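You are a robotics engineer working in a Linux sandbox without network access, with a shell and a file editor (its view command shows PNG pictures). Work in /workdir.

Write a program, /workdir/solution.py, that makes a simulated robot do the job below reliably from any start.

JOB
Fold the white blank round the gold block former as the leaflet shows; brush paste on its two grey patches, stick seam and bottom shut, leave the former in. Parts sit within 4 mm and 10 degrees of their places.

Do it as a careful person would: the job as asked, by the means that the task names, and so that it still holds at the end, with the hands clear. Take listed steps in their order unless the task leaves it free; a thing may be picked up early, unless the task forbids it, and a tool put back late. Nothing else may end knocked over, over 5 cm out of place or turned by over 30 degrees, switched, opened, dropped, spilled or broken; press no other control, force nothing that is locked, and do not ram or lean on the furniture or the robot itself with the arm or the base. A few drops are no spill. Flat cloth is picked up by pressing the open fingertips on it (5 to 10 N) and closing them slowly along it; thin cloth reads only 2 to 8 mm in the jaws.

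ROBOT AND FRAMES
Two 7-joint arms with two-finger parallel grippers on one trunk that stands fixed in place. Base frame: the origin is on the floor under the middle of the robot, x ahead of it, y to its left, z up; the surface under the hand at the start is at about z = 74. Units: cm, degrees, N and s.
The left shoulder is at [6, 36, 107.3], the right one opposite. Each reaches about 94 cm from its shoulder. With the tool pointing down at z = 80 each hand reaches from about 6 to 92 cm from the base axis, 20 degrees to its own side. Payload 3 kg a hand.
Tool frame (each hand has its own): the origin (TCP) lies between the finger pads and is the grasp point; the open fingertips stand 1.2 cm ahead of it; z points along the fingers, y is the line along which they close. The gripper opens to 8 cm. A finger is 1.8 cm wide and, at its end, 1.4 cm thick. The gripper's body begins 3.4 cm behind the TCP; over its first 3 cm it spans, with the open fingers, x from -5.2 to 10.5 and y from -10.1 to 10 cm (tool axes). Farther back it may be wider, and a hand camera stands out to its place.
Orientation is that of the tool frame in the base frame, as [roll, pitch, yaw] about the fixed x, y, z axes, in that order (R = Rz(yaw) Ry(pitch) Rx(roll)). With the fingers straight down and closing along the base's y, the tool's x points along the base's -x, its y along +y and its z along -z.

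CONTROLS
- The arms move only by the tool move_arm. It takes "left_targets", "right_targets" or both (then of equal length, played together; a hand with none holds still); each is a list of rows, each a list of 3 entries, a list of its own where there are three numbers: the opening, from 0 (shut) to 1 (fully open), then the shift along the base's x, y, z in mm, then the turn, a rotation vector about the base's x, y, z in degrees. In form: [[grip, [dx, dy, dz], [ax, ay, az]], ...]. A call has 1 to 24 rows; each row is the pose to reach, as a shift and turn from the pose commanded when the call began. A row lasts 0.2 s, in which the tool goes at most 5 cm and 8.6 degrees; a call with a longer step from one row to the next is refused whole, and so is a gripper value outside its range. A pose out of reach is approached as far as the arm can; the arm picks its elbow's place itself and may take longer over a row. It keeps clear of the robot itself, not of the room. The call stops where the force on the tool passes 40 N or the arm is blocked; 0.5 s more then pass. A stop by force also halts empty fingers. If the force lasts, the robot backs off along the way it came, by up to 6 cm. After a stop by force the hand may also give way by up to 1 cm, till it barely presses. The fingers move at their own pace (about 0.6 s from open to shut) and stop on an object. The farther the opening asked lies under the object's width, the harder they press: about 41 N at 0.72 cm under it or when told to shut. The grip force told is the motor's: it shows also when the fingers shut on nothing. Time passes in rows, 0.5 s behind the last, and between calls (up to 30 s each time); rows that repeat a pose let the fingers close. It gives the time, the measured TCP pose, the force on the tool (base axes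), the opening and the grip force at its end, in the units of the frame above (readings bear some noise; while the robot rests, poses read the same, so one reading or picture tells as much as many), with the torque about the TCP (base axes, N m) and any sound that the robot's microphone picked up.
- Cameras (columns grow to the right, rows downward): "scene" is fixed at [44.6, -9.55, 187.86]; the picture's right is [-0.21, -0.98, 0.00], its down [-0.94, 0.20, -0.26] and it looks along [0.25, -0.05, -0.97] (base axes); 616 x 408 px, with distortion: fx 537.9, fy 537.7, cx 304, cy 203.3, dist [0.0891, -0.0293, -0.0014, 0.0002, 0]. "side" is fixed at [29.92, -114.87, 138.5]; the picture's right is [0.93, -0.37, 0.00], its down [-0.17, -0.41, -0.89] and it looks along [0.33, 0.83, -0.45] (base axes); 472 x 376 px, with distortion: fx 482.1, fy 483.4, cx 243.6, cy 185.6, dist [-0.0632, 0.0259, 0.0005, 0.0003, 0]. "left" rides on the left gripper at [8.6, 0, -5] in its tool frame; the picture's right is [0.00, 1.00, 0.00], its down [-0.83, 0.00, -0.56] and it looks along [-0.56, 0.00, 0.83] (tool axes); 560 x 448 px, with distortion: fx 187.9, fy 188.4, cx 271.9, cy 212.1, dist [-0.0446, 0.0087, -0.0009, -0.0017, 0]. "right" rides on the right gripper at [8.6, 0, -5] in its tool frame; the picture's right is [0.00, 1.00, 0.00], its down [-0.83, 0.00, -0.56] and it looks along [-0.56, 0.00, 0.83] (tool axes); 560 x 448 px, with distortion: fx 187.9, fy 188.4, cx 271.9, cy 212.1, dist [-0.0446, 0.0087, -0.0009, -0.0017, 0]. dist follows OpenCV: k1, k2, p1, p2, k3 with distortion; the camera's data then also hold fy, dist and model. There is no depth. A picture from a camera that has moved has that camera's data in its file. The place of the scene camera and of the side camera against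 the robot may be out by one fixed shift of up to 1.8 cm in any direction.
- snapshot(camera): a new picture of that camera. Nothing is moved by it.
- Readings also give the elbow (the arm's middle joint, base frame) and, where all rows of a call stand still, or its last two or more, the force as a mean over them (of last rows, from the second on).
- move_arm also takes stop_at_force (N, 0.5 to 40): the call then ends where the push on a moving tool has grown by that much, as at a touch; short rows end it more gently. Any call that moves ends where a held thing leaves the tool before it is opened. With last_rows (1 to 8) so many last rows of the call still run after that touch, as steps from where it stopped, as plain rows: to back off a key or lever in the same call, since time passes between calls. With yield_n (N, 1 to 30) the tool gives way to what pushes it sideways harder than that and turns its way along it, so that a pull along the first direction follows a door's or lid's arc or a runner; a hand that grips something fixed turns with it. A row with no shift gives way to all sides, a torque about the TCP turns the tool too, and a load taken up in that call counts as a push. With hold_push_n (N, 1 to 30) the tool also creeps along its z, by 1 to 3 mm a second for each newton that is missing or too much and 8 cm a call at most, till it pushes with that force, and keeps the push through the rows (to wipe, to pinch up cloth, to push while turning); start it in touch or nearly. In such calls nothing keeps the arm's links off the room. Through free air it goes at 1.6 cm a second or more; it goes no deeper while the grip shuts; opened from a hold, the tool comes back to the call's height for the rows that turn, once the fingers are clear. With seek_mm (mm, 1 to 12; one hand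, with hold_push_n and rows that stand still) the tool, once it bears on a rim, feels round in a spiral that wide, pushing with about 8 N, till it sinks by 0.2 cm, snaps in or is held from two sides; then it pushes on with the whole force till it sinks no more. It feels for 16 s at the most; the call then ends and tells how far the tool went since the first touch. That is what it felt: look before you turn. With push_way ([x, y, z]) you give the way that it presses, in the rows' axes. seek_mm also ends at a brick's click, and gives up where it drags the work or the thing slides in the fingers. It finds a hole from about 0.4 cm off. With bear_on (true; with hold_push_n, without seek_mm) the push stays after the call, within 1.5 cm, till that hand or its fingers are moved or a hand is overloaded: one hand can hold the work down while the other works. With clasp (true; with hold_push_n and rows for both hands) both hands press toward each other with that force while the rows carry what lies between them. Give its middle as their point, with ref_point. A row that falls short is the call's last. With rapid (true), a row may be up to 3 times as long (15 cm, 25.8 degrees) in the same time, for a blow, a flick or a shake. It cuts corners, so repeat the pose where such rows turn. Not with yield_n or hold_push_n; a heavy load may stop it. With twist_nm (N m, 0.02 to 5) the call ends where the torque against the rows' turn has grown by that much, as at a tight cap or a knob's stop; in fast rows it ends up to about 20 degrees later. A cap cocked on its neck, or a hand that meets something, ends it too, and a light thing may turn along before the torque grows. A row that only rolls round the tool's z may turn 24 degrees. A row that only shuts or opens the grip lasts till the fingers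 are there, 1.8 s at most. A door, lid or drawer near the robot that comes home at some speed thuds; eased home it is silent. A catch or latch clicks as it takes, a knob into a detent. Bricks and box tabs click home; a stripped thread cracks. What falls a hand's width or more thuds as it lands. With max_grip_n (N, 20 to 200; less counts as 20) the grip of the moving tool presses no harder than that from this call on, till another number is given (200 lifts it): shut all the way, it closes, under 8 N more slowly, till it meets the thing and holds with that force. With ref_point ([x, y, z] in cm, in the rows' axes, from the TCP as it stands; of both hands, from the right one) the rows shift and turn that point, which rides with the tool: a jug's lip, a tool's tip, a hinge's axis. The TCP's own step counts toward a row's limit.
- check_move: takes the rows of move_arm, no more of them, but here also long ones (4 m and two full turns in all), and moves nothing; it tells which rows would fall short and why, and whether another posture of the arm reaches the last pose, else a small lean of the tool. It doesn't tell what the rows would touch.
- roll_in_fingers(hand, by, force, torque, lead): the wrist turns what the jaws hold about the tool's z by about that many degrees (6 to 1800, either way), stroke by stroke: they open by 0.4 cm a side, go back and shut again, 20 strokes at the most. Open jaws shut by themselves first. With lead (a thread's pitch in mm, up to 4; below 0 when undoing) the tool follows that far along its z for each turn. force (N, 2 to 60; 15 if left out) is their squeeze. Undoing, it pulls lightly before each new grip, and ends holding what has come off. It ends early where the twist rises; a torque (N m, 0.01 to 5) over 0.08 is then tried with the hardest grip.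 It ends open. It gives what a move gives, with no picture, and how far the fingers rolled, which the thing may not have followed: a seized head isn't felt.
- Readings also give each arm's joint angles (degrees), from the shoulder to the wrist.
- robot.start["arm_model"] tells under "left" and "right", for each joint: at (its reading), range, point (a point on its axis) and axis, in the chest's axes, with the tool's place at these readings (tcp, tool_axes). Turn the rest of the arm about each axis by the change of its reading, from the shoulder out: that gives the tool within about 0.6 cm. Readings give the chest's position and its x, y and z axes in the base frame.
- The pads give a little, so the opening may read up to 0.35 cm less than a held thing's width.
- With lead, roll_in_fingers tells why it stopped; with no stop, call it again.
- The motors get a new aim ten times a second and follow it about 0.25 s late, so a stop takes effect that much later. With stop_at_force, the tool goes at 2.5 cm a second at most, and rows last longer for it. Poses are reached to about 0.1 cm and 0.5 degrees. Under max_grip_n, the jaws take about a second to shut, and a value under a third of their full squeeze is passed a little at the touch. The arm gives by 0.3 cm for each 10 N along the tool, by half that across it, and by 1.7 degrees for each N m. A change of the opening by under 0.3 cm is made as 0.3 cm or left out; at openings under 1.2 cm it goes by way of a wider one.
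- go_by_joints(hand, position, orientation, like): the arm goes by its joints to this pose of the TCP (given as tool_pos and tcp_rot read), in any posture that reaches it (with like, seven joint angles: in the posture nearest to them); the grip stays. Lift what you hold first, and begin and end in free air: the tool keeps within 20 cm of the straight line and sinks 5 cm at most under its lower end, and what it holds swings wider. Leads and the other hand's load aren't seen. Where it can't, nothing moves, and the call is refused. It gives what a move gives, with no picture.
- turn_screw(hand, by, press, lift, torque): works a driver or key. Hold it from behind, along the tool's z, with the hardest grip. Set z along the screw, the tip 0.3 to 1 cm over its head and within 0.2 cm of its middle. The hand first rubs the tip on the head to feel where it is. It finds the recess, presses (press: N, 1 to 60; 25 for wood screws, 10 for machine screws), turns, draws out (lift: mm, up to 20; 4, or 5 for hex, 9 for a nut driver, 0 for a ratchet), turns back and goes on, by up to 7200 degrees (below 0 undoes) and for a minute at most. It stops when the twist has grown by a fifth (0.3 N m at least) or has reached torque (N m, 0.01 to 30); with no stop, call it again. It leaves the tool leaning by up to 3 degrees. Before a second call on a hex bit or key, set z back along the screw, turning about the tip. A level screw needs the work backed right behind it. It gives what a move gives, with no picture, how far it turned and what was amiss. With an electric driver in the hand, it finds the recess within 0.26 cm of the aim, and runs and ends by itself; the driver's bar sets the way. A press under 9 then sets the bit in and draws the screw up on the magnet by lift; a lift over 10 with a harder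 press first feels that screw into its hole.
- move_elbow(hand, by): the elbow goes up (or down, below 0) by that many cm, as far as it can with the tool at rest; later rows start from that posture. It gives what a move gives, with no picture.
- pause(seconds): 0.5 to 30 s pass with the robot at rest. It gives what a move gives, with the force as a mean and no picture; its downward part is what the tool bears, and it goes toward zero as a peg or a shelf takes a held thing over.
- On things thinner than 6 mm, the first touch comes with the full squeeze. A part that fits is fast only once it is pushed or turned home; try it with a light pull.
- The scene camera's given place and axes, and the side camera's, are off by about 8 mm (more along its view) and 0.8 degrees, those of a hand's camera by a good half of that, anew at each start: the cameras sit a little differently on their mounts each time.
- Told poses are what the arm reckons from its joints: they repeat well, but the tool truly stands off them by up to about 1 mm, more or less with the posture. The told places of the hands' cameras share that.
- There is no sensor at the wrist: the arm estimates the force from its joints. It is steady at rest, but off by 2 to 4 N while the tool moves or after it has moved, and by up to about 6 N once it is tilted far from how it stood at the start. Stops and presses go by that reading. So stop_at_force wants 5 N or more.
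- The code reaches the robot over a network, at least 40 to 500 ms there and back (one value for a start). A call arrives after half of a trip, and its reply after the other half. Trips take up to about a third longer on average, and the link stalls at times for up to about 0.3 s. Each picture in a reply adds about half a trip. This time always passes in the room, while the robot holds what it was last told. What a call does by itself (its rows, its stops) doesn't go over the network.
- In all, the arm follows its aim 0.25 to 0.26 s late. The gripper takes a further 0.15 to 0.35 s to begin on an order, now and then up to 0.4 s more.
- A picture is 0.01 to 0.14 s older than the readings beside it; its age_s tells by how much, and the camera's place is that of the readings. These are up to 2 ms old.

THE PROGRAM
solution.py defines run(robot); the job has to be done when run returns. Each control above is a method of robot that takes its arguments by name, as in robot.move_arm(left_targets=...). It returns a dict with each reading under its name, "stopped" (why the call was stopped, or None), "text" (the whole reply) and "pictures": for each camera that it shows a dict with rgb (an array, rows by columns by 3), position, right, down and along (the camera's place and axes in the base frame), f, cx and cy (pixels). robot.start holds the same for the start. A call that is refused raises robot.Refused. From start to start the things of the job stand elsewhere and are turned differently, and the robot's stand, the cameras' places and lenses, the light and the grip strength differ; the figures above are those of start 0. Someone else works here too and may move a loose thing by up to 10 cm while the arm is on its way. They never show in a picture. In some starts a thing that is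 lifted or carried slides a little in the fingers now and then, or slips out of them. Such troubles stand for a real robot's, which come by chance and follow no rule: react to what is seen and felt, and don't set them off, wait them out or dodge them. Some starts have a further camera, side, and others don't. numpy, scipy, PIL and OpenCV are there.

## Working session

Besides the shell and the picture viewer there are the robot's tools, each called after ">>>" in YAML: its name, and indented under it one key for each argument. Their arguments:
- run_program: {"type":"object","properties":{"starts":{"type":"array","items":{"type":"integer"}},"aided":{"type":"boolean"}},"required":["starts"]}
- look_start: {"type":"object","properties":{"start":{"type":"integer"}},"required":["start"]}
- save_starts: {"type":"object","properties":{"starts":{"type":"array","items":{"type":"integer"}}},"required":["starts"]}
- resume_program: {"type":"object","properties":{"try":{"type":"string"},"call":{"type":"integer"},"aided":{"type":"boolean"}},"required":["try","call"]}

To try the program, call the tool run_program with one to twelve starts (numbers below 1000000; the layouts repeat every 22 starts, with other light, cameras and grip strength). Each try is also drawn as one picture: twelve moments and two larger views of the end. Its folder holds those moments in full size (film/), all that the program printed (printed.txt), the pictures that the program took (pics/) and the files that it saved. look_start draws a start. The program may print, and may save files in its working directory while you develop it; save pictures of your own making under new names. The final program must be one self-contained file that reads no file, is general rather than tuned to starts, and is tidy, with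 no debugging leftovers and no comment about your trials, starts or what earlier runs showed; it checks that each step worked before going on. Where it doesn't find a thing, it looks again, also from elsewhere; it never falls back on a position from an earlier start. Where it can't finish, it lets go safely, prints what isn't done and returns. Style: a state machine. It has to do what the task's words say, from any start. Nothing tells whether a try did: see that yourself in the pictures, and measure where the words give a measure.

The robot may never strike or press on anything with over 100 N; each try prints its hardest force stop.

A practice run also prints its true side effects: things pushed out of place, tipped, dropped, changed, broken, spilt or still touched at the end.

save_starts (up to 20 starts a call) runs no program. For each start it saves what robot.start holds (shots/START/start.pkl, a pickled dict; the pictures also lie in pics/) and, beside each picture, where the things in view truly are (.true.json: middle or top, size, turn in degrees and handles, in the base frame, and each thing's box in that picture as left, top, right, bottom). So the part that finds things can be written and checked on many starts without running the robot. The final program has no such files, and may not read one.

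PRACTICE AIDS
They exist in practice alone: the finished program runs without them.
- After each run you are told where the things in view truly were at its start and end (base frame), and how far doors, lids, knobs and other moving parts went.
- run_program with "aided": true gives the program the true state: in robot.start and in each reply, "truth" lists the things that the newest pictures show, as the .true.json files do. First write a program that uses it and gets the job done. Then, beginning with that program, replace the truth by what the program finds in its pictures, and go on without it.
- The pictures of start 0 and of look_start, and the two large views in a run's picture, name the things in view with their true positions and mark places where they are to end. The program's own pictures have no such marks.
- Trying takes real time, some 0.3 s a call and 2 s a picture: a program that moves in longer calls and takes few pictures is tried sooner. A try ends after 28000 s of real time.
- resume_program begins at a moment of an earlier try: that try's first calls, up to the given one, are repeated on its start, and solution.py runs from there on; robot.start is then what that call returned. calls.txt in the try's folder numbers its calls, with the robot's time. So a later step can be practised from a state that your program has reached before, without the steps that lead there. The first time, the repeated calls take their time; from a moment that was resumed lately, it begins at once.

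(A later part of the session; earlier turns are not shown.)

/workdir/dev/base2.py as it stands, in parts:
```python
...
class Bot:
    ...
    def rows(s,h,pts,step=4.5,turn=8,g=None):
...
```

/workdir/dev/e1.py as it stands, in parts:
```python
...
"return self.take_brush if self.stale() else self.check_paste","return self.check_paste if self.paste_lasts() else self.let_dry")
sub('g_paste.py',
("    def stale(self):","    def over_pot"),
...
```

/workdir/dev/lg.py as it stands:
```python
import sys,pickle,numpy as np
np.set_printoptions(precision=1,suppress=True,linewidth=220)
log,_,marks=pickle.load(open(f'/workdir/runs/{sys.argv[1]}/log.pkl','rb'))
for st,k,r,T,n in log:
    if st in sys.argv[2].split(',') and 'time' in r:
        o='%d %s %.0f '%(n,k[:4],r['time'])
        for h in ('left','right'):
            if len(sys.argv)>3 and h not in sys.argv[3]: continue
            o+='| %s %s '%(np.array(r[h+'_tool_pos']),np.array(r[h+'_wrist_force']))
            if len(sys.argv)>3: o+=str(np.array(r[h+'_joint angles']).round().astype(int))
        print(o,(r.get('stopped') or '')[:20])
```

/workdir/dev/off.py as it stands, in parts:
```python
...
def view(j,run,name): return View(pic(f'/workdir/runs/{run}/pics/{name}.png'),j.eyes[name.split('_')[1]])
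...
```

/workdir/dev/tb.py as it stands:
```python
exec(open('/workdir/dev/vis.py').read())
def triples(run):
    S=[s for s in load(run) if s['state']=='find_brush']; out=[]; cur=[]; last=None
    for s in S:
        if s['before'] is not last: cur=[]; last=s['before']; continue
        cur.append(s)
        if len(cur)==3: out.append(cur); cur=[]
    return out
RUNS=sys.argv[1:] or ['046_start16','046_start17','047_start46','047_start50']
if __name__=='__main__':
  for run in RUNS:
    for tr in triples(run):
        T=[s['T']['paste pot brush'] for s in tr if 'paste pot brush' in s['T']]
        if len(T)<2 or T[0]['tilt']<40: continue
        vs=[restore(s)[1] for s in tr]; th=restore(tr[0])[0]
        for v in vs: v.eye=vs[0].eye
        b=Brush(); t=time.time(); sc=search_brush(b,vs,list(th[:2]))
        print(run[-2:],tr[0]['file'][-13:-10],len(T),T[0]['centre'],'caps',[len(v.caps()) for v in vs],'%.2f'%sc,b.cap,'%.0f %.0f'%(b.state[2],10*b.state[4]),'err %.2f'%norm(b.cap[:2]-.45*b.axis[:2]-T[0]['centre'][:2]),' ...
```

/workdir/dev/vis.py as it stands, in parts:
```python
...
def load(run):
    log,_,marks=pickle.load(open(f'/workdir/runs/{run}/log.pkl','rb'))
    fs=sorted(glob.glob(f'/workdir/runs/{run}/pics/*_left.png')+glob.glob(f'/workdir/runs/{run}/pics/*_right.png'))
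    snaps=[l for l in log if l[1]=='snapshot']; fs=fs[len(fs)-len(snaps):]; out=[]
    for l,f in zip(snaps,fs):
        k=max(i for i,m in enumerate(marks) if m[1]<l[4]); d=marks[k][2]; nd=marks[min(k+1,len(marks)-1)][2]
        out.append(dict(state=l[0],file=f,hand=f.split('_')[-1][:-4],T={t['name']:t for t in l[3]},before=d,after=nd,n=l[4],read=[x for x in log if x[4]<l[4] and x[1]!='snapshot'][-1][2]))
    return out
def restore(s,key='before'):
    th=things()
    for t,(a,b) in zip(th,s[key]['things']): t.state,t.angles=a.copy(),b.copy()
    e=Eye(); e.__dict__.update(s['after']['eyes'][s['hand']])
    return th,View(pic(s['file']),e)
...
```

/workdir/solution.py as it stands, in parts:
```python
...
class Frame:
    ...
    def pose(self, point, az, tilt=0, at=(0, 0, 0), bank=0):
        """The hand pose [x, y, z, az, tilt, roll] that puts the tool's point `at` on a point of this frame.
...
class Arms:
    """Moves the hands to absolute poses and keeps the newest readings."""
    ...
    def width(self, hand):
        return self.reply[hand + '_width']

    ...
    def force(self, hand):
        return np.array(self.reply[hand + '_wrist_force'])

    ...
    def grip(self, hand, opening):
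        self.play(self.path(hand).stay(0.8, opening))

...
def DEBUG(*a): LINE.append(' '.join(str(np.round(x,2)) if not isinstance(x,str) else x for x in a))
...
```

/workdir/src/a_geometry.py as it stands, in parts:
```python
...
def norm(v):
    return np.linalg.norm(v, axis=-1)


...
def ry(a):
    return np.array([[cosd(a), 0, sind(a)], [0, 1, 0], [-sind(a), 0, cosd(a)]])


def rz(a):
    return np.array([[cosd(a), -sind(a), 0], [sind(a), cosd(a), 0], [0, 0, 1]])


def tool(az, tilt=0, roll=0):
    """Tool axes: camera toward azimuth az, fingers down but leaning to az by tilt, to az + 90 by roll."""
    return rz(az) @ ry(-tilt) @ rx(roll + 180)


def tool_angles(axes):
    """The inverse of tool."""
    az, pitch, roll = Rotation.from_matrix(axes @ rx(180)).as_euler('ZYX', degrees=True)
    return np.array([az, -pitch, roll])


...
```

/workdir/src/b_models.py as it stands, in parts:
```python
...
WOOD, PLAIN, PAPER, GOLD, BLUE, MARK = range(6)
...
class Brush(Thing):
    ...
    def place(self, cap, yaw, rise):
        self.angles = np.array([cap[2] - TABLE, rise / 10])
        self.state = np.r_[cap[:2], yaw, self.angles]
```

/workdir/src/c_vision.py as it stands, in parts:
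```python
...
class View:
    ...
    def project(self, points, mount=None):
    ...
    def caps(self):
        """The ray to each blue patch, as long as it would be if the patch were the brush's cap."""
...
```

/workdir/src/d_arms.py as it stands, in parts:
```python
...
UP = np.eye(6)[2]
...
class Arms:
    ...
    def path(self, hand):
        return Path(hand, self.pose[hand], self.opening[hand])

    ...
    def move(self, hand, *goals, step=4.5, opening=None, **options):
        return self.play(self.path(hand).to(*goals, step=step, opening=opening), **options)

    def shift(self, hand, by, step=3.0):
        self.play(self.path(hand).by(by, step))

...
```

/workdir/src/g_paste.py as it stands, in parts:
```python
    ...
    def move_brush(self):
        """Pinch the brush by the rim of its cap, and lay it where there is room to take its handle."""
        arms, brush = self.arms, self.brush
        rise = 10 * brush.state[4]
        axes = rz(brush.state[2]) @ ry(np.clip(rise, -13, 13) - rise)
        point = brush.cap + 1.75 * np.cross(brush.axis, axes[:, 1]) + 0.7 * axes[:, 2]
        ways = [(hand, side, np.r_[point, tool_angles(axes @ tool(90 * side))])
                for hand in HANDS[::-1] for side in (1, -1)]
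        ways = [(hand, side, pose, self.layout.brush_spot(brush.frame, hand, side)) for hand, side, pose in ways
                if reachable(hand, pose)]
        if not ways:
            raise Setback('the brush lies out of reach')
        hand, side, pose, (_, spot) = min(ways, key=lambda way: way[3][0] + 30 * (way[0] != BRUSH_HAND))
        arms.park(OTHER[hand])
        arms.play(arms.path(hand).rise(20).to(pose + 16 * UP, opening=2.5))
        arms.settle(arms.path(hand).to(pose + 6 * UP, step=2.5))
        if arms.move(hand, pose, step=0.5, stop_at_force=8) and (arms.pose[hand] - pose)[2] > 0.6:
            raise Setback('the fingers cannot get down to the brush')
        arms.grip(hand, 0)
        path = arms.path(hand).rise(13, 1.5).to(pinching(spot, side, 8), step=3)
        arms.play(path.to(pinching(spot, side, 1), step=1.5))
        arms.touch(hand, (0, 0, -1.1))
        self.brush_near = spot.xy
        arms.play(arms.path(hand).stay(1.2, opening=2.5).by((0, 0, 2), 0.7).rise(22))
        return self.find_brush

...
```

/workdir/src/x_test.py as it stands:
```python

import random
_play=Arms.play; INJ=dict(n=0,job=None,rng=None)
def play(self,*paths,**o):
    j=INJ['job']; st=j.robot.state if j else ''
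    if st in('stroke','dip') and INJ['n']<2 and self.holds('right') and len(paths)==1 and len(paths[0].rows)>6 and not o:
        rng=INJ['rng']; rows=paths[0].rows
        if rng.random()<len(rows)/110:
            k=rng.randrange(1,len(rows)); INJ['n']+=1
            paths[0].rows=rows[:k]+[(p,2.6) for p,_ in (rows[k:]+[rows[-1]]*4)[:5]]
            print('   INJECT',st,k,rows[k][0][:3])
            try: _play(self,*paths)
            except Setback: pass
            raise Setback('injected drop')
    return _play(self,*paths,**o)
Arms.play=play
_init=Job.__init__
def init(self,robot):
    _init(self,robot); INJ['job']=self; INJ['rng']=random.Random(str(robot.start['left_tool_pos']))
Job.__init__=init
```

```bash
cd /workdir; python3 dev/lg.py 055_start83 move_brush,find_brush,retreat right | awk '$1>=600 && $1<=640'; ls runs/055_start83 runs/055_start83/film; cat runs/055_start83/printed.txt | head -90; sed -n 625,634p runs/055_start83/calls.txt | cut -c1-400
```

```text
601 move 1329 | [49.  3. 96.] [-2.  -0.4  0.3] [ 27  14  16 119  -5  48 109] 
603 move 1334 | [49.  3. 96.] [-1.8  0.  -0.4] [ 11  15  32 119 -11  49 -33] 
604 move 1336 | [49.  3. 96.] [-0.1 -0.5  1. ] [  8  16  35 119 -12  49 -56] 
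606 go_b 1344 | [ 32. -42. 106.] [-0.9 -1.4 -0.2] [-13 -55   0 165   0  70 -12] 
607 move 1349 | [ 32. -42. 106.] [-2.1 -0.4  0.1] [-12 -55   0 165   0  70 -12] 
608 move 1351 | [ 32. -42. 106.] [-1.9 -0.1  0.2] [-13 -55   0 165   0  70 -12] 
609 move 1353 | [ 32. -42. 106.] [-2.1 -0.6  0.2] [-13 -55   0 165   0  70 -12] 
610 move 1356 | [ 32. -42. 106.] [-1.7 -0.4  0. ] [-13 -55   0 165   0  70 -12] 
611 move 1358 | [ 32. -42. 106.] [-1.9 -0.2  0.1] [-13 -55   0 165   0  70 -12] 
612 move 1363 | [ 32. -42. 106.] [-1.2 -1.   1.9] [-13 -55   0 165   0  70 -12] 
613 move 1366 | [ 32. -42. 106.] [-1.  -0.7  1.9] [-12 -55   0 165   0  70 -12] stopped in row 10 (l
614 move 1370 | [ 32. -42. 106.] [-0.5 -0.5  1.6] [-12 -55   0 165   0  70 -12] 
615 go_b 1374 | [ 32. -42. 106.] [-0.3 -0.1  0.4] [-12 -55   0 165   0  70 -12] 
616 go_b 1377 | [ 58.  -19.9 102. ] [-2.4  0.4  0. ] [ 13   3   4 123   0  54  67] 
617 move 1379 | [ 62.8 -28.4  96. ] [-2.6 -0.6  1.4] [ 14  13  -2 119 -19  51 108] 
619 move 1382 | [ 62.4 -24.4  98.1] [-1.3 -0.4  1. ] [ 16  12  -1 117 -18  55 111] 
620 move 1386 | [68.  -8.2 96.1] [-0.4 -0.8 -1.1] [12 30 15 94 -8 57 17] 
622 move 1390 | [68.  -8.1 96. ] [-2.  -0.5  0. ] [24 29  1 95  0 56 97] 
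624 move 1396 | [68.  -8.1 96. ] [-1.1 -0.4  0.2] [  5  31  24  94 -14  58 -42] 
625 move 1398 | [68.  -8.1 96. ] [-1.7 -0.3  0.4] [  2  32  27  94 -16  58 -63] 
627 move 1405 | [67.1 -8.  94.6] [-1.8 -0.1 -0.5] [  2  30  26  98 -17  53 -56] 
628 move 1407 | [67.1 -7.9 84.7] [-0.6 -0.7  1.9] [  4  40  24  99 -23  44 -53] 
629 move 1410 | [67.1 -7.9 78.6] [-1.8  0.   0.4] [  6  47  21  98 -25  39 -51] 
630 move 1412 | [67.3 -7.8 79.1] [ 0.  -0.1  0. ] [  6  46  21  98 -25  39 -51] stopped in row 1 (ri
631 move 1413 | [67.3 -7.8 79.1] [-1.2 -1.   0.5] [  6  46  21  97 -25  39 -51] stopped in row 2 (ri
632 move 1415 | [67.3 -7.8 79.1] [-1.5 -0.8  0.1] [  6  46  21  97 -25  39 -51] 
633 move 1418 | [67.1 -7.8 88. ] [-0.9 -0.4 -0.9] [  3  36  25 100 -21  46 -54] 
634 move 1419 | [67.1 -7.9 98. ] [-1.3 -1.8 -0.1] [  1  28  28  97 -16  57 -57] 
635 go_b 1423 | [ 58. -20. 102.] [-0.4 -0.7  1.9] [ 10   2   7 123   0  54  67] 
636 move 1425 | [ 62.9 -28.4  96. ] [-2.  -0.6  0.6] [ 17  13  -6 119 -18  51 108] 
638 move 1428 | [ 62.4 -24.4  98. ] [-2.1  1.1  1.2] [ 20  12  -5 117 -17  55 111] 
639 move 1432 | [67.2 -7.9 96. ] [-1.3 -0.8 -1.3] [13 29 14 96 -8 56 17] 
runs/055_start83:
calls.txt
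film
film.png
log.pkl
pics
printed.txt
saved.txt
solution.py

runs/055_start83/film:
00_0s.png
01_77s.png
02_130s.png
03_275s.png
04_537s.png
05_831s.png
06_1024s.png
07_1405s.png
08_1927s.png
09_2510s.png
10_2790s.png
11_3204s.png
   INJECT stroke 6 [ 63.47 -36.19  91.  ]
   TEXT 68 ['heard: thud']
stroke: injected drop
find_brush: the brush is not to be seen
find_brush t=240 true [62.9, -27.2, 76.1] 103
find_brush t=266 {brush [ 62.93 -27.49  76.17] 274.49 13.24} true [62.9, -27.2, 76.1] 103
find_brush: the brush is not to be seen
find_brush t=380 true [65.0, -23.8, 76.1] 103
find_brush: the brush is not to be seen
find_brush t=466 true [65.0, -23.8, 76.1] 103
find_brush: the brush is not to be seen
find_brush t=551 true [65.0, -23.8, 76.1] 103
find_brush: the brush is not to be seen
find_brush t=636 true [65.0, -23.8, 76.1] 103
find_brush: the brush is not to be seen
find_brush t=721 true [65.0, -23.8, 76.1] 103
find_brush: the brush is not to be seen
find_brush t=808 true [65.0, -23.8, 76.1] 103
find_brush: the brush is not to be seen
find_brush t=893 true [65.0, -23.8, 76.1] 103
find_brush: the brush is not to be seen
find_brush t=980 true [65.0, -23.8, 76.1] 103
find_brush: the brush is not to be seen
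find_brush t=1066 true [65.0, -23.8, 76.1] 103
find_brush: the brush is not to be seen
find_brush t=1153 true [65.0, -23.8, 76.1] 103
find_brush t=1178 {brush [ 64.55 -23.67  76.12] 180.35 13.87} true [65.0, -23.8, 76.1] 103
check_paste t=1222 {paste [0. 0.]} err[ 0.08 -0.09 -0.13] FinW[-0.1  10.13  0.  ] 
   INJECT stroke 5 [58.72 -1.72 83.9 ]
stroke: injected drop
stroke t=1278 {held 0.97 72 [0.15 0.12]} err[ 0.08 -0.09 -0.13] FinW[-0.1  10.13  0.  ] f=8 ibf=22 ls=11 lt=24 obf=26 rs=2 rt=24 sf=22
find_brush t=1336 {brush [57.49 -1.44 80.23] 221.57 74.28} true [57.5, -1.6, 80.5] 14
find_brush t=1398 {brush [67.63 -7.92 76.23] 361.29 15.06} true [67.2, -8.1, 76.1] 103
   TEXT 630 ['stopped in row 1 (right hand): the force on the tool passed its limit at 88 N (the readings are from after the stop); the commanded pose i
move_brush: the move ended early: stopped in row 1 (right hand): the force on the tool passed its limit at 88 N (the readings are from after the stop); the commanded pose is now the measured one
find_brush t=1444 {brush [67.03 -7.86 76.27] 361.39 15.43} true [66.6, -8.0, 76.1] 103
find_brush t=1496 {brush [ 68.54 -11.75  76.15] 180.7 13.91} true [69.0, -11.9, 76.1] 103
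check_paste t=1538 {paste [1.   0.52]} err[ 0.06 -0.04 -0.21] FinW[-0.1  10.13  0.  ] 
   TEXT 700 ['heard: thud', 'stopped in row 14 (right hand): the held thing left the tool; the commanded pose is now the measured one']
stroke: the move ended early: stopped in row 14 (right hand): the held thing left the tool; the commanded pose is now the measured one
find_brush t=1684 {brush [ 59.26 -11.29  76.11] 299.58 -16.33} true [59.1, -11.0, 76.3] 73
find_brush: the brush is not to be seen
find_brush t=1804 true [61.1, -17.0, 76.1] 103
find_brush t=1844 {brush [ 60.76 -16.44  76.05] 494.44 12.68} true [61.1, -17.0, 76.1] 103
check_paste t=1882 {paste [1.   0.48]} err[ 0.06 -0.07 -0.13] FinW[-0.1  10.23  0.  ] 
   TEXT 812 ['heard: thud', 'stopped in row 15 (right hand): the held thing left the tool; the commanded pose is now the measured one']
stroke: the move ended early: stopped in row 15 (right hand): the held thing left the tool; the commanded pose is now the measured one
find_brush t=1954 {brush [ 55.94 -18.04  76.22] 284.39 14.46} true [55.8, -17.7, 76.1] 103
   TEXT 829 ['heard: thud', 'stopped in row 18 (right hand): the held thing left the tool; the commanded pose is now the measured one']
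move_brush: the move ended early: stopped in row 18 (right hand): the held thing left the tool; the commanded pose is now the measured one
find_brush t=2052 {brush [ 59.38 -16.06  76.36] 208.67 14.53} true [59.8, -16.0, 76.1] 103
find_brush t=2122 {brush [ 60.08 -16.24  75.87] 494.76 11.69} true [60.4, -16.9, 76.1] 103
check_paste t=2161 {paste [1.   0.56]} err[ 0.1  -0.    0.32] FinW[-0.1  10.23  1.  ] 
   TEXT 935 ['heard: thud', 'stopped in row 17 (right hand): the held thing left the tool; the commanded pose is now the measured one']
stroke: the move ended early: stopped in row 17 (right hand): the held thing left the tool; the commanded pose is now the measured one
find_brush t=2344 {brush [ 58.54 -10.18  76.27] 284.81 10.44} true [58.5, -9.8, 76.1] 100
find_brush t=2418 {brush [ 60.55 -16.29  76.06] 495.46 12.25} true [60.9, -16.8, 76.1] 103
check_paste: the blank is not to be seen
check_paste t=2458 err[ -5.04  -0.82 -16.68] FinW[-0.27  9.99  0.  ] 
   TEXT 1054 ['stopped in row 13 (right hand): the held thing left the tool; the commanded pose is now the measured one']
stroke: the move ended early: stopped in row 13 (right hand): the held thing left the tool; the commanded pose is now the measured one
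find_brush: the brush is not to be seen
find_brush t=2772 true [75.7, -6.3, 76.1] 103
find_brush t=2842 {brush [76.27 -6.06 76.14] 367.19 12.21} true [75.7, -6.3, 76.1] 103
find_brush t=2898 {brush [76.01 -8.73 76.35] 448.79 14.98} true [76.0, -9.3, 76.1] 103
check_paste t=2937 {paste [1.   0.56]} err[ 0.04 -0.05 -0.1 ] FinW[ 0.1  10.33  0.  ] 
check_paste t=3016 {paste [1.   0.88]} err[ 0.02 -0.06 -0.06] FinW[ 0.1  10.33  0.  ] 
inspect t=3199 {push -0.02 age 183.8; outer 0.92; home 0.07} err[ 0.11 -0.14  0.39] FinW[-0.04 10.23  0.  ] 
The bag is folded and stuck, with the former in it.
625 1397.9 s move_arm
626 1398.6 s snapshot
627 1405.0 s move_arm
628 1406.7 s move_arm
629 1410.0 s move_arm
630 1411.8 s move_arm
631 1413.2 s move_arm
632 1415.2 s move_arm
633 1417.7 s move_arm
634 1419.4 s move_arm
```

```bash
cd /workdir; rm src/x_test.py; cp -r src bak/src_055; cat > dev/mk.sh <<'E'
cd /workdir; cat src/[a-h]_*.py | grep -v '^ *DEBUG(' > solution.py; cat >> solution.py
E
sh dev/mk.sh <<'E'
def run(robot):
    a=Arms(robot); a.opening['right']=2.5; a.opening['left']=a.width('left')
    print(a.pose['right'],a.width('right'))
    try: a.grip('right',0)
    except Setback as s: print(s)
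    print(a.pose['right'],a.width('right'),a.force('right'))
E
```

```text
(no output)
```

>>> resume_program:
  try: "055_start83"
  call: 629
  aided: true

```text
start 83: the program ran to its end; ended at 1412 s after 1 calls; force stops 1, the hardest at 88 N; side effects: gum brush is still touched; picture: runs/056_start83/film.png
truly, at the start (base frame, cm): white bag blank middle [70.1, -24.3, 74.0], turned -58.0 degrees; gold block former middle [73.2, 11.8, 76.6], turned 18.0 degrees; paste pot brush middle [64.0, -42.3, 80.8], turned -106.0 degrees; press board middle [65.8, 39.2, 74.8], turned -90.0 degrees; blue banded bundle middle [79.5, 31.2, 75.1], turned -90.0 degrees; paste pot middle [64.0, -42.3, 77.1], turned -106.0 degrees; white bag blank outer bottom flap middle [61.8, -29.5, 74.9], turned to 25.5 degrees (shut 90.0, open 0.0); white bag blank left tuck middle [58.2, -22.8, 75.2], turned to 24.0 degrees (shut 90.0, open 0.0); white bag blank seam flap middle [64.3, -14.2, 75.9], turned to 22.0 degrees (shut 90.0, open 0.0); white bag blank right tuck middle [66.4, -35.7, 74.8], turned to 24.0 degrees (shut 90.0, open 0.0); white bag blank inner bottom flap middle [70.2, -42.4, 76.0], turned to 21.5 degrees (shut 90.0, open 0.0); red banded bundle middle [79.5, 39.2, 75.1], turned -90.0 degrees; white bag blank left side middle [66.1, -17.7, 74.6], turned to 11.0 degrees (shut 90.0, open 0.0); wing nut middle [89.6, 28.9, 76.0], turned 0.0 degrees; white bag blank right side middle [74.4, -30.8, 74.2], turned to 3.6 degrees (shut 90.0, open 0.0)
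truly, at the end (base frame, cm): white bag blank middle [47.8, -0.9, 74.0], turned 90.0 degrees; gold block former middle [45.8, -1.0, 76.7], turned 90.0 degrees; paste pot brush middle [67.0, -8.0, 76.2], turned 88.0 degrees; white bag blank left tuck middle [57.0, -8.5, 75.2], turned to 24.0 degrees (shut 90.0, open 0.0); white bag blank outer bottom flap middle [57.7, -0.9, 74.8], turned to 22.6 degrees (shut 90.0, open 0.0); white bag blank right tuck middle [57.1, 6.8, 74.8], turned to 24.0 degrees (shut 90.0, open 0.0); white bag blank left side middle [47.7, -8.6, 74.6], turned to 11.0 degrees (shut 90.0, open 0.0); white bag blank seam flap middle [47.3, -12.4, 75.8], turned to 22.0 degrees (shut 90.0, open 0.0); white bag blank inner bottom flap middle [57.5, 14.5, 75.8], turned to 21.5 degrees (shut 90.0, open 0.0); white bag blank right side middle [47.7, 6.9, 74.2], turned to 2.2 degrees (shut 90.0, open 0.0); white bag blank front middle [47.8, 14.6, 75.1], turned to 7.8 degrees (shut 90.0, open 0.0); paste pot middle [64.0, -42.3, 77.1], turned -106.0 degrees; leaflet middle [101.8, -27.6, 87.3], turned -93.0 degrees; blue banded bundle middle [79.5, 31.2, 75.1], turned -90.0 degrees; wing nut middle [89.6, 28.9, 76.0], turned 0.0 degrees
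truly, parts that move: white bag blank outer bottom flap turns from 90 (shut) to 0 (open) degrees: 25.5 at the start, 18.6 to 25.5 on the way, 22.6 at the end; white bag blank left tuck turns from 90 (shut) to 0 (open) degrees: 24 at the start, 24 to 24 on the way, 24 at the end; white bag blank seam flap turns from 90 (shut) to 0 (open) degrees: 22 at the start, 22 to 22 on the way, 22 at the end; white bag blank right tuck turns from 90 (shut) to 0 (open) degrees: 24 at the start, 24 to 24 on the way, 24 at the end; white bag blank inner bottom flap turns from 90 (shut) to 0 (open) degrees: 21.5 at the start, 21.5 to 21.5 on the way, 21.5 at the end; white bag blank left side turns from 90 (shut) to 0 (open) degrees: 11 at the start, 11 to 11 on the way, 11 at the end; white bag blank right side turns from 90 (shut) to 0 (open) degrees: 3.6 at the start, 2.1 to 3.6 on the way, 2.2 at the end; white bag blank front turns from 90 (shut) to 0 (open) degrees: 8.1 at the start, 7.8 to 8.1 on the way, 7.8 at the end
[ 67.13  -7.93  78.62 271.4   -0.     1.8 ] 2.54
the move ended early: stopped in row 1 (right hand): the force on the tool passed its limit at 88 N (the readings are from after the stop); the commanded pose is now the measured one
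[ 6.725e+01 -7.850e+00  7.908e+01  2.714e+02 -1.000e-01  2.100e+00] 0.28 [ 0.  -0.1  0. ]
```

```bash
cd /workdir; sh dev/mk.sh <<'E'
def run(robot):
    a=Arms(robot); a.opening['right']=2.5; a.opening['left']=a.width('left'); h='right'
    np.set_printoptions(precision=2,suppress=True)
    p0=a.pose[h].copy()
    brush=Brush(); brush.place(np.array([67.63,-7.92,76.23]),361.29,15.06)
    def tr():
        T={t['name']:t for t in robot.snapshot(camera=h)['truth']}; b=T.get('paste pot brush'); return b and (b['centre'],b['tilt'])
    for dx in (0,):
        axes=rz(brush.state[2])@ry(-15.06)
        point=brush.cap+1.75*np.cross(brush.axis,axes[:,1])+.7*axes[:,2]
        pose=np.r_[point,tool_angles(axes@tool(-90))]
        a.move(h,p0+3*UP); a.move(h,pose+3*UP); a.move(h,pose,step=.5,stop_at_force=8); print(pose,a.pose[h],tr())
        try: a.grip(h,0)
        except Setback as s: print(s)
        print(a.pose[h],a.width(h),a.force(h),tr())
        a.shift(h,(0,0,4),1.5); print(a.width(h),tr())
E
```

```text
(no output)
```

>>> resume_program:
  try: "055_start83"
  call: 629
  aided: true

```text
start 83: the program ran to its end; ended at 1421 s after 8 calls; force stops 0; side effects: gum brush is still touched; picture: runs/057_start83/film.png
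truly, at the start (base frame, cm): white bag blank middle [70.1, -24.3, 74.0], turned -58.0 degrees; gold block former middle [73.2, 11.8, 76.6], turned 18.0 degrees; paste pot brush middle [64.0, -42.3, 80.8], turned -106.0 degrees; press board middle [65.8, 39.2, 74.8], turned -90.0 degrees; blue banded bundle middle [79.5, 31.2, 75.1], turned -90.0 degrees; paste pot middle [64.0, -42.3, 77.1], turned -106.0 degrees; white bag blank outer bottom flap middle [61.8, -29.5, 74.9], turned to 25.5 degrees (shut 90.0, open 0.0); white bag blank left tuck middle [58.2, -22.8, 75.2], turned to 24.0 degrees (shut 90.0, open 0.0); white bag blank seam flap middle [64.3, -14.2, 75.9], turned to 22.0 degrees (shut 90.0, open 0.0); white bag blank right tuck middle [66.4, -35.7, 74.8], turned to 24.0 degrees (shut 90.0, open 0.0); white bag blank inner bottom flap middle [70.2, -42.4, 76.0], turned to 21.5 degrees (shut 90.0, open 0.0); red banded bundle middle [79.5, 39.2, 75.1], turned -90.0 degrees; white bag blank left side middle [66.1, -17.7, 74.6], turned to 11.0 degrees (shut 90.0, open 0.0); wing nut middle [89.6, 28.9, 76.0], turned 0.0 degrees; white bag blank right side middle [74.4, -30.8, 74.2], turned to 3.6 degrees (shut 90.0, open 0.0)
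truly, at the end (base frame, cm): white bag blank middle [47.8, -0.9, 74.0], turned 90.0 degrees; gold block former middle [45.8, -1.0, 76.7], turned 90.0 degrees; paste pot brush middle [67.3, -8.1, 79.7], turned 78.0 degrees; white bag blank left tuck middle [57.0, -8.5, 75.2], turned to 24.0 degrees (shut 90.0, open 0.0); white bag blank outer bottom flap middle [57.7, -0.9, 74.8], turned to 22.6 degrees (shut 90.0, open 0.0); white bag blank right tuck middle [57.1, 6.8, 74.8], turned to 24.0 degrees (shut 90.0, open 0.0); white bag blank left side middle [47.7, -8.6, 74.6], turned to 11.0 degrees (shut 90.0, open 0.0); white bag blank seam flap middle [47.3, -12.4, 75.8], turned to 22.0 degrees (shut 90.0, open 0.0); white bag blank inner bottom flap middle [57.5, 14.5, 75.8], turned to 21.5 degrees (shut 90.0, open 0.0); white bag blank right side middle [47.7, 6.9, 74.2], turned to 2.2 degrees (shut 90.0, open 0.0); white bag blank front middle [47.8, 14.6, 75.1], turned to 7.8 degrees (shut 90.0, open 0.0); paste pot middle [64.0, -42.3, 77.1], turned -106.0 degrees; leaflet middle [101.8, -27.6, 87.3], turned -93.0 degrees; blue banded bundle middle [79.5, 31.2, 75.1], turned -90.0 degrees; wing nut middle [89.6, 28.9, 76.0], turned 0.0 degrees
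truly, parts that move: white bag blank outer bottom flap turns from 90 (shut) to 0 (open) degrees: 25.5 at the start, 22.6 to 25.5 on the way, 22.6 at the end; white bag blank left tuck turns from 90 (shut) to 0 (open) degrees: 24 at the start, 24 to 24 on the way, 24 at the end; white bag blank seam flap turns from 90 (shut) to 0 (open) degrees: 22 at the start, 22 to 22 on the way, 22 at the end; white bag blank right tuck turns from 90 (shut) to 0 (open) degrees: 24 at the start, 24 to 24 on the way, 24 at the end; white bag blank inner bottom flap turns from 90 (shut) to 0 (open) degrees: 21.5 at the start, 21.5 to 21.5 on the way, 21.5 at the end; white bag blank left side turns from 90 (shut) to 0 (open) degrees: 11 at the start, 11 to 11 on the way, 11 at the end; white bag blank right side turns from 90 (shut) to 0 (open) degrees: 3.6 at the start, 2.2 to 3.6 on the way, 2.2 at the end; white bag blank front turns from 90 (shut) to 0 (open) degrees: 7.8 at the start, 7.8 to 7.8 on the way, 7.8 at the end
[ 66.99  -7.93  78.6  -88.71  -0.    15.06] [ 66.99  -7.93  78.6  271.29   0.    15.06] ([67.2, -8.1, 76.1], 103)
[ 66.99  -7.93  78.6  271.29   0.    15.06] 0.28 [-0.5 -0.4  5.1] ([67.4, -8.0, 76.1], 103)
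0.28 ([67.3, -8.1, 79.7], 104)
```

```bash
cd /workdir; python3 - <<'E'
import sys; sys.path.insert(0,'dev'); from ed import sub
sub('g_paste.py',"""        axes = rz(brush.state[2]) @ ry(np.clip(rise, -13, 13) - rise)
""","""        # Jaws that shut askew on the cap would lever it against the table; only a steep brush is taken so.
        axes = rz(brush.state[2]) @ ry(np.sign(rise) * np.clip(abs(rise) - 20, 0, 13) - rise)
""")
E
timeout 550 python3 dev/tb.py 055_start83 | head -40
```

```text
83 099 3 [62.9, -27.2, 76.1] caps [3, 2, 1] 0.23 [ 62.82 -39.11  76.14] 88 -18 err 12.33 0.9s
83 013 3 [62.9, -27.2, 76.1] caps [3, 1, 1] 0.84 [ 58.55 -10.18  76.26] 285 10 err 18.01 0.8s
83 102 3 [62.9, -27.2, 76.1] caps [2, 2, 2] 0.32 [ 62.95 -39.27  76.45] 102 -15 err 12.49 0.8s
83 037 3 [62.9, -27.2, 76.1] caps [1, 1, 2] 0.76 [ 60.55 -16.36  76.21] 495 13 err 10.73 0.8s
83 105 3 [62.9, -27.2, 76.1] caps [1, 1, 7] 0.00 [ 0.  0. 74.] 0 0 err 68.94 0.0s
83 107 3 [65.0, -23.8, 76.1] caps [9, 6, 3] 0.42 [ 63.19 -39.3   76.82] 303 -66 err 15.46 0.7s
83 107 3 [65.0, -23.8, 76.1] caps [0, 0, 0] 0.00 [ 0.  0. 74.] 0 0 err 69.64 0.0s
83 086 3 [65.0, -23.8, 76.1] caps [1, 2, 2] 0.00 [ 0.  0. 74.] 0 0 err 69.64 0.0s
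83 091 3 [65.0, -23.8, 76.1] caps [0, 3, 2] 0.30 [ 62.98 -40.52  75.37] 120 -12 err 17.20 0.8s
83 137 3 [65.0, -23.8, 76.1] caps [1, 1, 2] 0.79 [76.13 -6.11 76.19] 368 12 err 20.62 0.8s
83 144 3 [65.0, -23.8, 76.1] caps [1, 0, 0] 0.00 [ 0.  0. 74.] 0 0 err 69.64 0.0s
83 114 3 [65.0, -23.8, 76.1] caps [1, 0, 2] 0.00 [ 0.  0. 74.] 0 0 err 69.64 0.0s
83 156 3 [65.0, -23.8, 76.1] caps [4, 1, 1] 0.00 [ 0.  0. 74.] 0 0 err 69.64 0.0s
83 172 3 [65.0, -23.8, 76.1] caps [1, 2, 1] 0.00 [ 0.  0. 74.] 0 0 err 69.64 0.0s
83 181 3 [65.0, -23.8, 76.1] caps [1, 3, 1] 0.74 [76.3  -5.9  75.95] 368 11 err 20.89 0.7s
83 188 3 [65.0, -23.8, 76.1] caps [0, 0, 0] 0.00 [ 0.  0. 74.] 0 0 err 69.64 0.0s
83 192 3 [65.0, -23.8, 76.1] caps [0, 2, 4] 0.00 [ 0.  0. 74.] 0 0 err 69.64 0.0s
83 219 3 [65.0, -23.8, 76.1] caps [1, 1, 0] 0.87 [76.01 -8.75 76.28] 449 15 err 18.29 0.7s
83 122 3 [65.0, -23.8, 76.1] caps [1, 2, 1] 0.00 [ 0.  0. 74.] 0 0 err 69.64 0.0s
83 244 3 [65.0, -23.8, 76.1] caps [2, 2, 4] 0.46 [ 64.02 -41.45  80.22] 461 17 err 18.09 2.3s
83 251 3 [65.0, -23.8, 76.1] caps [3, 2, 3] 0.00 [ 0.  0. 74.] 0 0 err 69.64 0.0s
83 278 3 [65.0, -23.8, 76.1] caps [0, 1, 1] 0.00 [ 0.  0. 74.] 0 0 err 69.64 0.0s
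83 302 3 [65.0, -23.8, 76.1] caps [0, 0, 0] 0.00 [ 0.  0. 74.] 0 0 err 69.64 0.0s
83 310 3 [65.0, -23.8, 76.1] caps [0, 0, 0] 0.00 [ 0.  0. 74.] 0 0 err 69.64 0.0s
83 134 3 [65.0, -23.8, 76.1] caps [1, 2, 2] 0.00 [ 0.  0. 74.] 0 0 err 69.64 0.0s
83 168 3 [65.0, -23.8, 76.1] caps [3, 2, 2] 0.00 [ 0.  0. 74.] 0 0 err 69.64 0.0s
83 175 3 [65.0, -23.8, 76.1] caps [3, 2, 1] 0.00 [ 0.  0. 74.] 0 0 err 69.64 0.0s
83 183 3 [65.0, -23.8, 76.1] caps [1, 0, 1] 0.00 [ 0.  0. 74.] 0 0 err 69.64 0.0s
83 191 3 [65.0, -23.8, 76.1] caps [4, 1, 1] 0.00 [ 0.  0. 74.] 0 0 err 69.64 0.0s
83 212 3 [65.0, -23.8, 76.1] caps [3, 2, 2] 0.00 [ 0.  0. 74.] 0 0 err 69.64 0.0s
83 220 3 [65.0, -23.8, 76.1] caps [2, 2, 1] 0.00 [ 0.  0. 74.] 0 0 err 69.64 0.0s
83 227 3 [65.0, -23.8, 76.1] caps [1, 0, 1] 0.00 [ 0.  0. 74.] 0 0 err 69.64 0.0s
83 235 3 [65.0, -23.8, 76.1] caps [4, 1, 1] 0.00 [ 0.  0. 74.] 0 0 err 69.64 0.0s
83 255 3 [65.0, -23.8, 76.1] caps [3, 2, 2] 0.00 [ 0.  0. 74.] 0 0 err 69.64 0.0s
83 263 3 [65.0, -23.8, 76.1] caps [2, 2, 1] 0.00 [ 0.  0. 74.] 0 0 err 69.64 0.0s
83 271 3 [65.0, -23.8, 76.1] caps [1, 0, 1] 0.00 [ 0.  0. 74.] 0 0 err 69.64 0.0s
83 278 3 [65.0, -23.8, 76.1] caps [4, 1, 1] 0.00 [ 0.  0. 74.] 0 0 err 69.64 0.0s
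83 298 3 [65.0, -23.8, 76.1] caps [3, 2, 2] 0.00 [ 0.  0. 74.] 0 0 err 69.64 0.0s
83 306 3 [65.0, -23.8, 76.1] caps [2, 2, 1] 0.00 [ 0.  0. 74.] 0 0 err 69.64 0.0s
83 313 3 [65.0, -23.8, 76.1] caps [1, 0, 1] 0.00 [ 0.  0. 74.] 0 0 err 69.64 0.0s
```

```bash
cd /workdir; ls runs/055_start83/pics | grep png | sort -n | awk 'NR<6 || NR%40==0'; ls runs/055_start83/pics | grep -c png; sed -i "s|+glob.glob(f'/workdir/runs/{run}/pics/\*_right.png'))|+glob.glob(f'/workdir/runs/{run}/pics/*_right.png'),key=lambda f:int(f.split('/')[-1].split('_')[0]))|" dev/vis.py; grep -n "fs=sorted" dev/vis.py; timeout 550 python3 dev/tb.py 055_start83 | head -24
```

```text
000_left.png
000_right.png
000_scene.png
000_side.png
005_left.png
151_right.png
271_right.png
376_right.png
482_right.png
585_right.png
769_right.png
907_right.png
1069_right.png
1199_right.png
383
18:    fs=sorted(glob.glob(f'/workdir/runs/{run}/pics/*_left.png')+glob.glob(f'/workdir/runs/{run}/pics/*_right.png'),key=lambda f:int(f.split('/')[-1].split('_')[0]))
83 099 3 [62.9, -27.2, 76.1] caps [3, 2, 1] 0.00 [ 0.  0. 74.] 0 0 err 68.94 0.0s
83 108 3 [62.9, -27.2, 76.1] caps [2, 2, 1] 0.00 [ 0.  0. 74.] 0 0 err 68.94 0.0s
83 116 3 [62.9, -27.2, 76.1] caps [1, 0, 1] 0.00 [ 0.  0. 74.] 0 0 err 68.94 0.0s
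83 124 3 [62.9, -27.2, 76.1] caps [4, 0, 0] 0.00 [ 0.  0. 74.] 0 0 err 68.94 0.0s
83 146 3 [62.9, -27.2, 76.1] caps [2, 2, 1] 0.85 [ 62.93 -27.49  76.17] 274 13 err 0.15 0.7s
83 168 3 [65.0, -23.8, 76.1] caps [3, 2, 2] 0.00 [ 0.  0. 74.] 0 0 err 69.64 0.0s
83 175 3 [65.0, -23.8, 76.1] caps [3, 2, 1] 0.00 [ 0.  0. 74.] 0 0 err 69.64 0.0s
83 183 3 [65.0, -23.8, 76.1] caps [1, 0, 1] 0.00 [ 0.  0. 74.] 0 0 err 69.64 0.0s
83 191 3 [65.0, -23.8, 76.1] caps [4, 1, 1] 0.00 [ 0.  0. 74.] 0 0 err 69.64 0.0s
83 212 3 [65.0, -23.8, 76.1] caps [3, 2, 2] 0.00 [ 0.  0. 74.] 0 0 err 69.64 0.0s
83 220 3 [65.0, -23.8, 76.1] caps [2, 2, 1] 0.00 [ 0.  0. 74.] 0 0 err 69.64 0.0s
83 227 3 [65.0, -23.8, 76.1] caps [1, 0, 1] 0.00 [ 0.  0. 74.] 0 0 err 69.64 0.0s
83 235 3 [65.0, -23.8, 76.1] caps [4, 1, 1] 0.00 [ 0.  0. 74.] 0 0 err 69.64 0.0s
83 255 3 [65.0, -23.8, 76.1] caps [3, 2, 2] 0.00 [ 0.  0. 74.] 0 0 err 69.64 0.0s
83 263 3 [65.0, -23.8, 76.1] caps [2, 2, 1] 0.00 [ 0.  0. 74.] 0 0 err 69.64 0.0s
83 271 3 [65.0, -23.8, 76.1] caps [1, 0, 1] 0.00 [ 0.  0. 74.] 0 0 err 69.64 0.0s
83 278 3 [65.0, -23.8, 76.1] caps [4, 1, 1] 0.00 [ 0.  0. 74.] 0 0 err 69.64 0.0s
83 298 3 [65.0, -23.8, 76.1] caps [3, 2, 2] 0.00 [ 0.  0. 74.] 0 0 err 69.64 0.0s
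83 306 3 [65.0, -23.8, 76.1] caps [2, 2, 1] 0.00 [ 0.  0. 74.] 0 0 err 69.64 0.0s
83 313 3 [65.0, -23.8, 76.1] caps [1, 0, 1] 0.00 [ 0.  0. 74.] 0 0 err 69.64 0.0s
83 321 3 [65.0, -23.8, 76.1] caps [4, 1, 1] 0.00 [ 0.  0. 74.] 0 0 err 69.64 0.0s
83 341 3 [65.0, -23.8, 76.1] caps [3, 2, 2] 0.00 [ 0.  0. 74.] 0 0 err 69.64 0.0s
83 348 3 [65.0, -23.8, 76.1] caps [3, 2, 1] 0.00 [ 0.  0. 74.] 0 0 err 69.64 0.0s
83 356 3 [65.0, -23.8, 76.1] caps [1, 0, 1] 0.00 [ 0.  0. 74.] 0 0 err 69.64 0.0s
```

```bash
cd /workdir; cat > dev/t9.py <<'E'
import sys; a=sys.argv[1:]; sys.argv=sys.argv[:1]
exec(open('/workdir/dev/tb.py').read().split("RUNS=")[0])
trs=triples(a[0]); rows=[]
for k in a[1:]:
    tr=trs[int(k)]; row=[]
    for s in tr:
        v=restore(s)[1]; c=np.array(s['T']['paste pot brush']['centre']); px=v.project(c[None])[0].astype(int)
        im=np.clip(v.rgb,0,255).astype(np.uint8)[:,:,::-1]; m=im.copy(); m[v.masks[BLUE]]=(0,0,255)
        def crop(i): return cv2.resize(cv2.getRectSubPix(i,(110,110),tuple(map(float,px))),None,fx=2,fy=2,interpolation=cv2.INTER_NEAREST)
        row+=[crop(im),crop(m)]
        d=c-v.origin
        print(k,px,v.last_row,[(np.round(norm(r)/norm(d),2),np.round(np.degrees(np.arccos(r@d/norm(r)/norm(d))),1)) for r in v.caps()])
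    rows.append(np.hstack(row))
cv2.imwrite('/workdir/pics/a.png',np.vstack(rows))
E
python3 dev/t9.py 055_start83 0 5 6 7
```

```text
0 [235 165] 257.316 [(np.float64(4.64), np.float64(67.1)), (np.float64(1.22), np.float64(1.1)), (np.float64(1.11), np.float64(24.6))]
0 [274 193] 257.316 [(np.float64(1.47), np.float64(17.1)), (np.float64(1.21), np.float64(0.2))]
0 [261 120] 257.316 [(np.float64(1.09), np.float64(1.5))]
5 [236 167] 257.316 [(np.float64(1.26), np.float64(1.2)), (np.float64(1.1), np.float64(24.6))]
5 [275 194] 257.316 [(np.float64(1.51), np.float64(17.1)), (np.float64(1.19), np.float64(0.2))]
5 [262 120] 257.316 [(np.float64(1.09), np.float64(0.9))]
6 [273 166] 257.316 [(np.float64(2.29), np.float64(57.7)), (np.float64(1.05), np.float64(1.7)), (np.float64(1.11), np.float64(33.5))]
6 [279 160] 257.316 [(np.float64(1.55), np.float64(25.3)), (np.float64(1.11), np.float64(1.4))]
6 [265 161] 257.316 [(np.float64(1.14), np.float64(0.9)), (np.float64(2.18), np.float64(35.0))]
7 [331 168] 257.316 [(np.float64(1.06), np.float64(1.4)), (np.float64(2.44), np.float64(33.0)), (np.float64(2.4), np.float64(35.9))]
7 [290  91] 257.316 [(np.float64(1.53), np.float64(31.6)), (np.float64(1.07), np.float64(1.4))]
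7 [269 210] 257.316 [(np.float64(1.15), np.float64(0.8))]
```

View /workdir/pics/a.png

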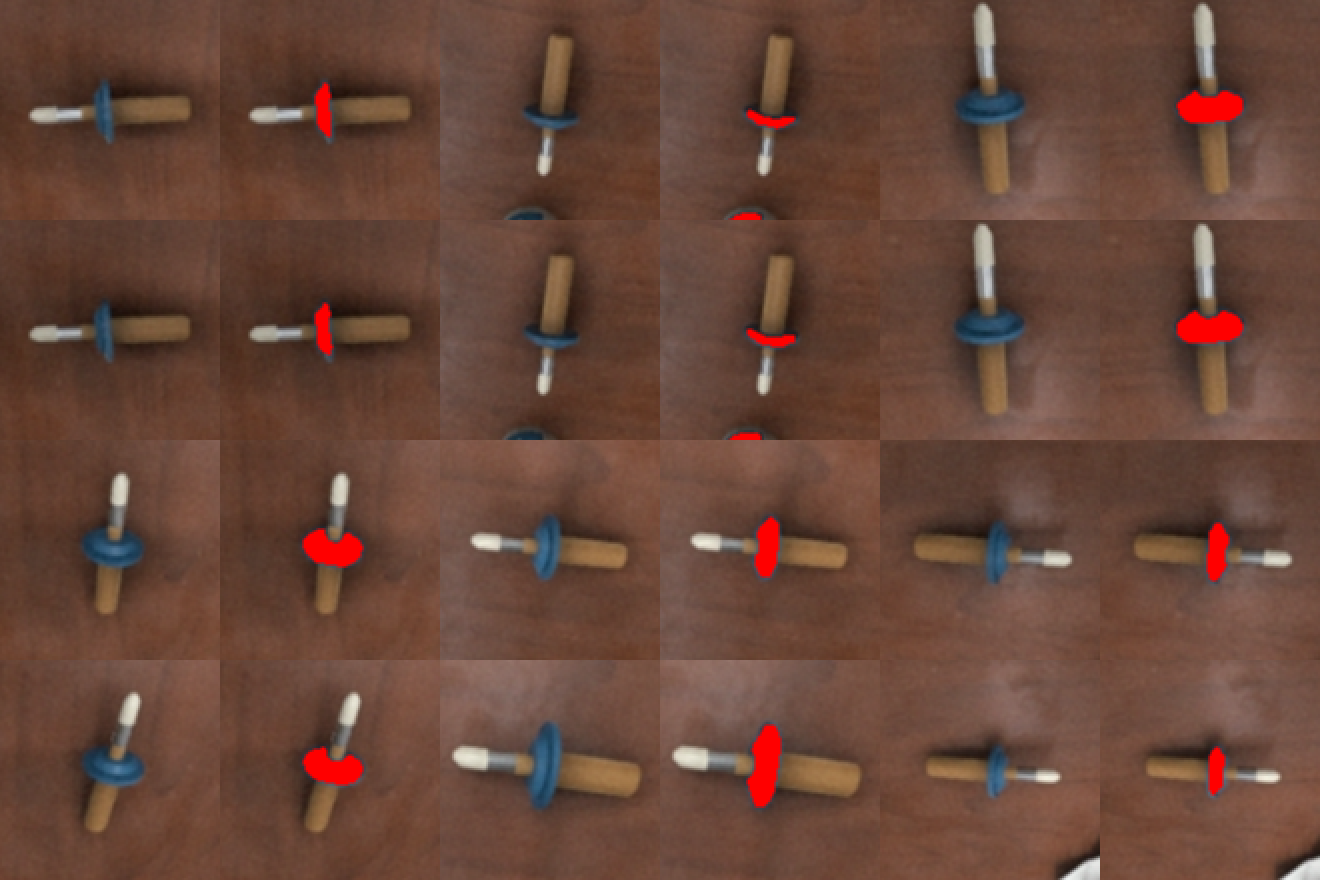

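```bash
cd /workdir; cat > dev/t10.py <<'E'
import sys; a=sys.argv[1:]; sys.argv=sys.argv[:1]
exec(open('/workdir/dev/tb.py').read().split("RUNS=")[0])
trs=triples(a[0])
for k in a[1:]:
    tr=trs[int(k)]; views=[restore(s)[1] for s in tr]; print(k,tr[0]['T']['paste pot brush']['centre'],[v.origin for v in views])
    for (p, ray_a), (b, ray_b) in combinations([(view.origin, ray) for view in views for ray in view.caps()], 2):
        lengths = np.linalg.lstsq(np.c_[ray_a, -ray_b], b - p, rcond=None)[0]
        ends = np.array([p + lengths[0] * ray_a, b + lengths[1] * ray_b])
        if abs(lengths-1).max()<.5: print('  ',lengths,norm(ends[0]-ends[1]).round(2),ends.mean(0))
E
python3 dev/t10.py 055_start83 0 5 6 7
```

```text
0 [62.9, -27.2, 76.1] [array([ 52.39, -23.29, 101.75]), array([ 59.35, -13.22, 101.76]), array([ 61.89, -31.19, 101.82])]
   [0.85 0.86] 0.12 [ 62.91 -27.73  75.06]
   [0.86 0.96] 0.08 [ 63.05 -27.74  74.63]
   [1.15 0.94] 0.58 [ 63.31 -42.37  73.64]
   [0.52 0.55] 1.14 [ 62.01 -29.23  86.13]
   [0.86 0.95] 0.1 [ 63.01 -27.77  75.06]
5 [62.9, -27.2, 76.1] [array([ 52.36, -23.33, 101.74]), array([ 59.36, -13.27, 101.74]), array([ 61.92, -31.14, 101.77])]
   [0.82 0.87] 0.16 [ 62.88 -27.74  75.13]
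   [0.82 0.95] 0.29 [ 62.91 -27.59  75.12]
   [1.17 0.93] 0.53 [ 63.41 -42.65  73.26]
   [0.5  0.55] 1.09 [ 62.   -29.06  86.27]
   [0.86 0.94] 0.1 [ 62.93 -27.55  75.57]
6 [65.0, -23.8, 76.1] [array([ 55.02, -24.97, 101.77]), array([ 62.22, -15.07, 101.81]), array([ 64.34, -33.02, 101.8 ])]
   [0.99 0.94] 0.04 [ 64.61 -23.7   74.77]
   [1.   0.92] 0.12 [ 64.68 -23.65  74.65]
   [1.11 0.92] 0.46 [ 63.16 -42.22  73.66]
   [0.94 0.92] 0.1 [ 64.67 -23.68  74.87]
7 [65.0, -23.8, 76.1] [array([ 55.  , -32.69, 101.79]), array([ 62.73, -23.21, 101.82]), array([ 63.71, -41.29, 101.85])]
   [0.98 0.97] 0.06 [ 64.65 -23.38  74.94]
   [0.99 0.91] 0.05 [ 64.76 -23.31  74.74]
   [0.98 0.91] 0.14 [ 64.7  -23.36  74.83]
```

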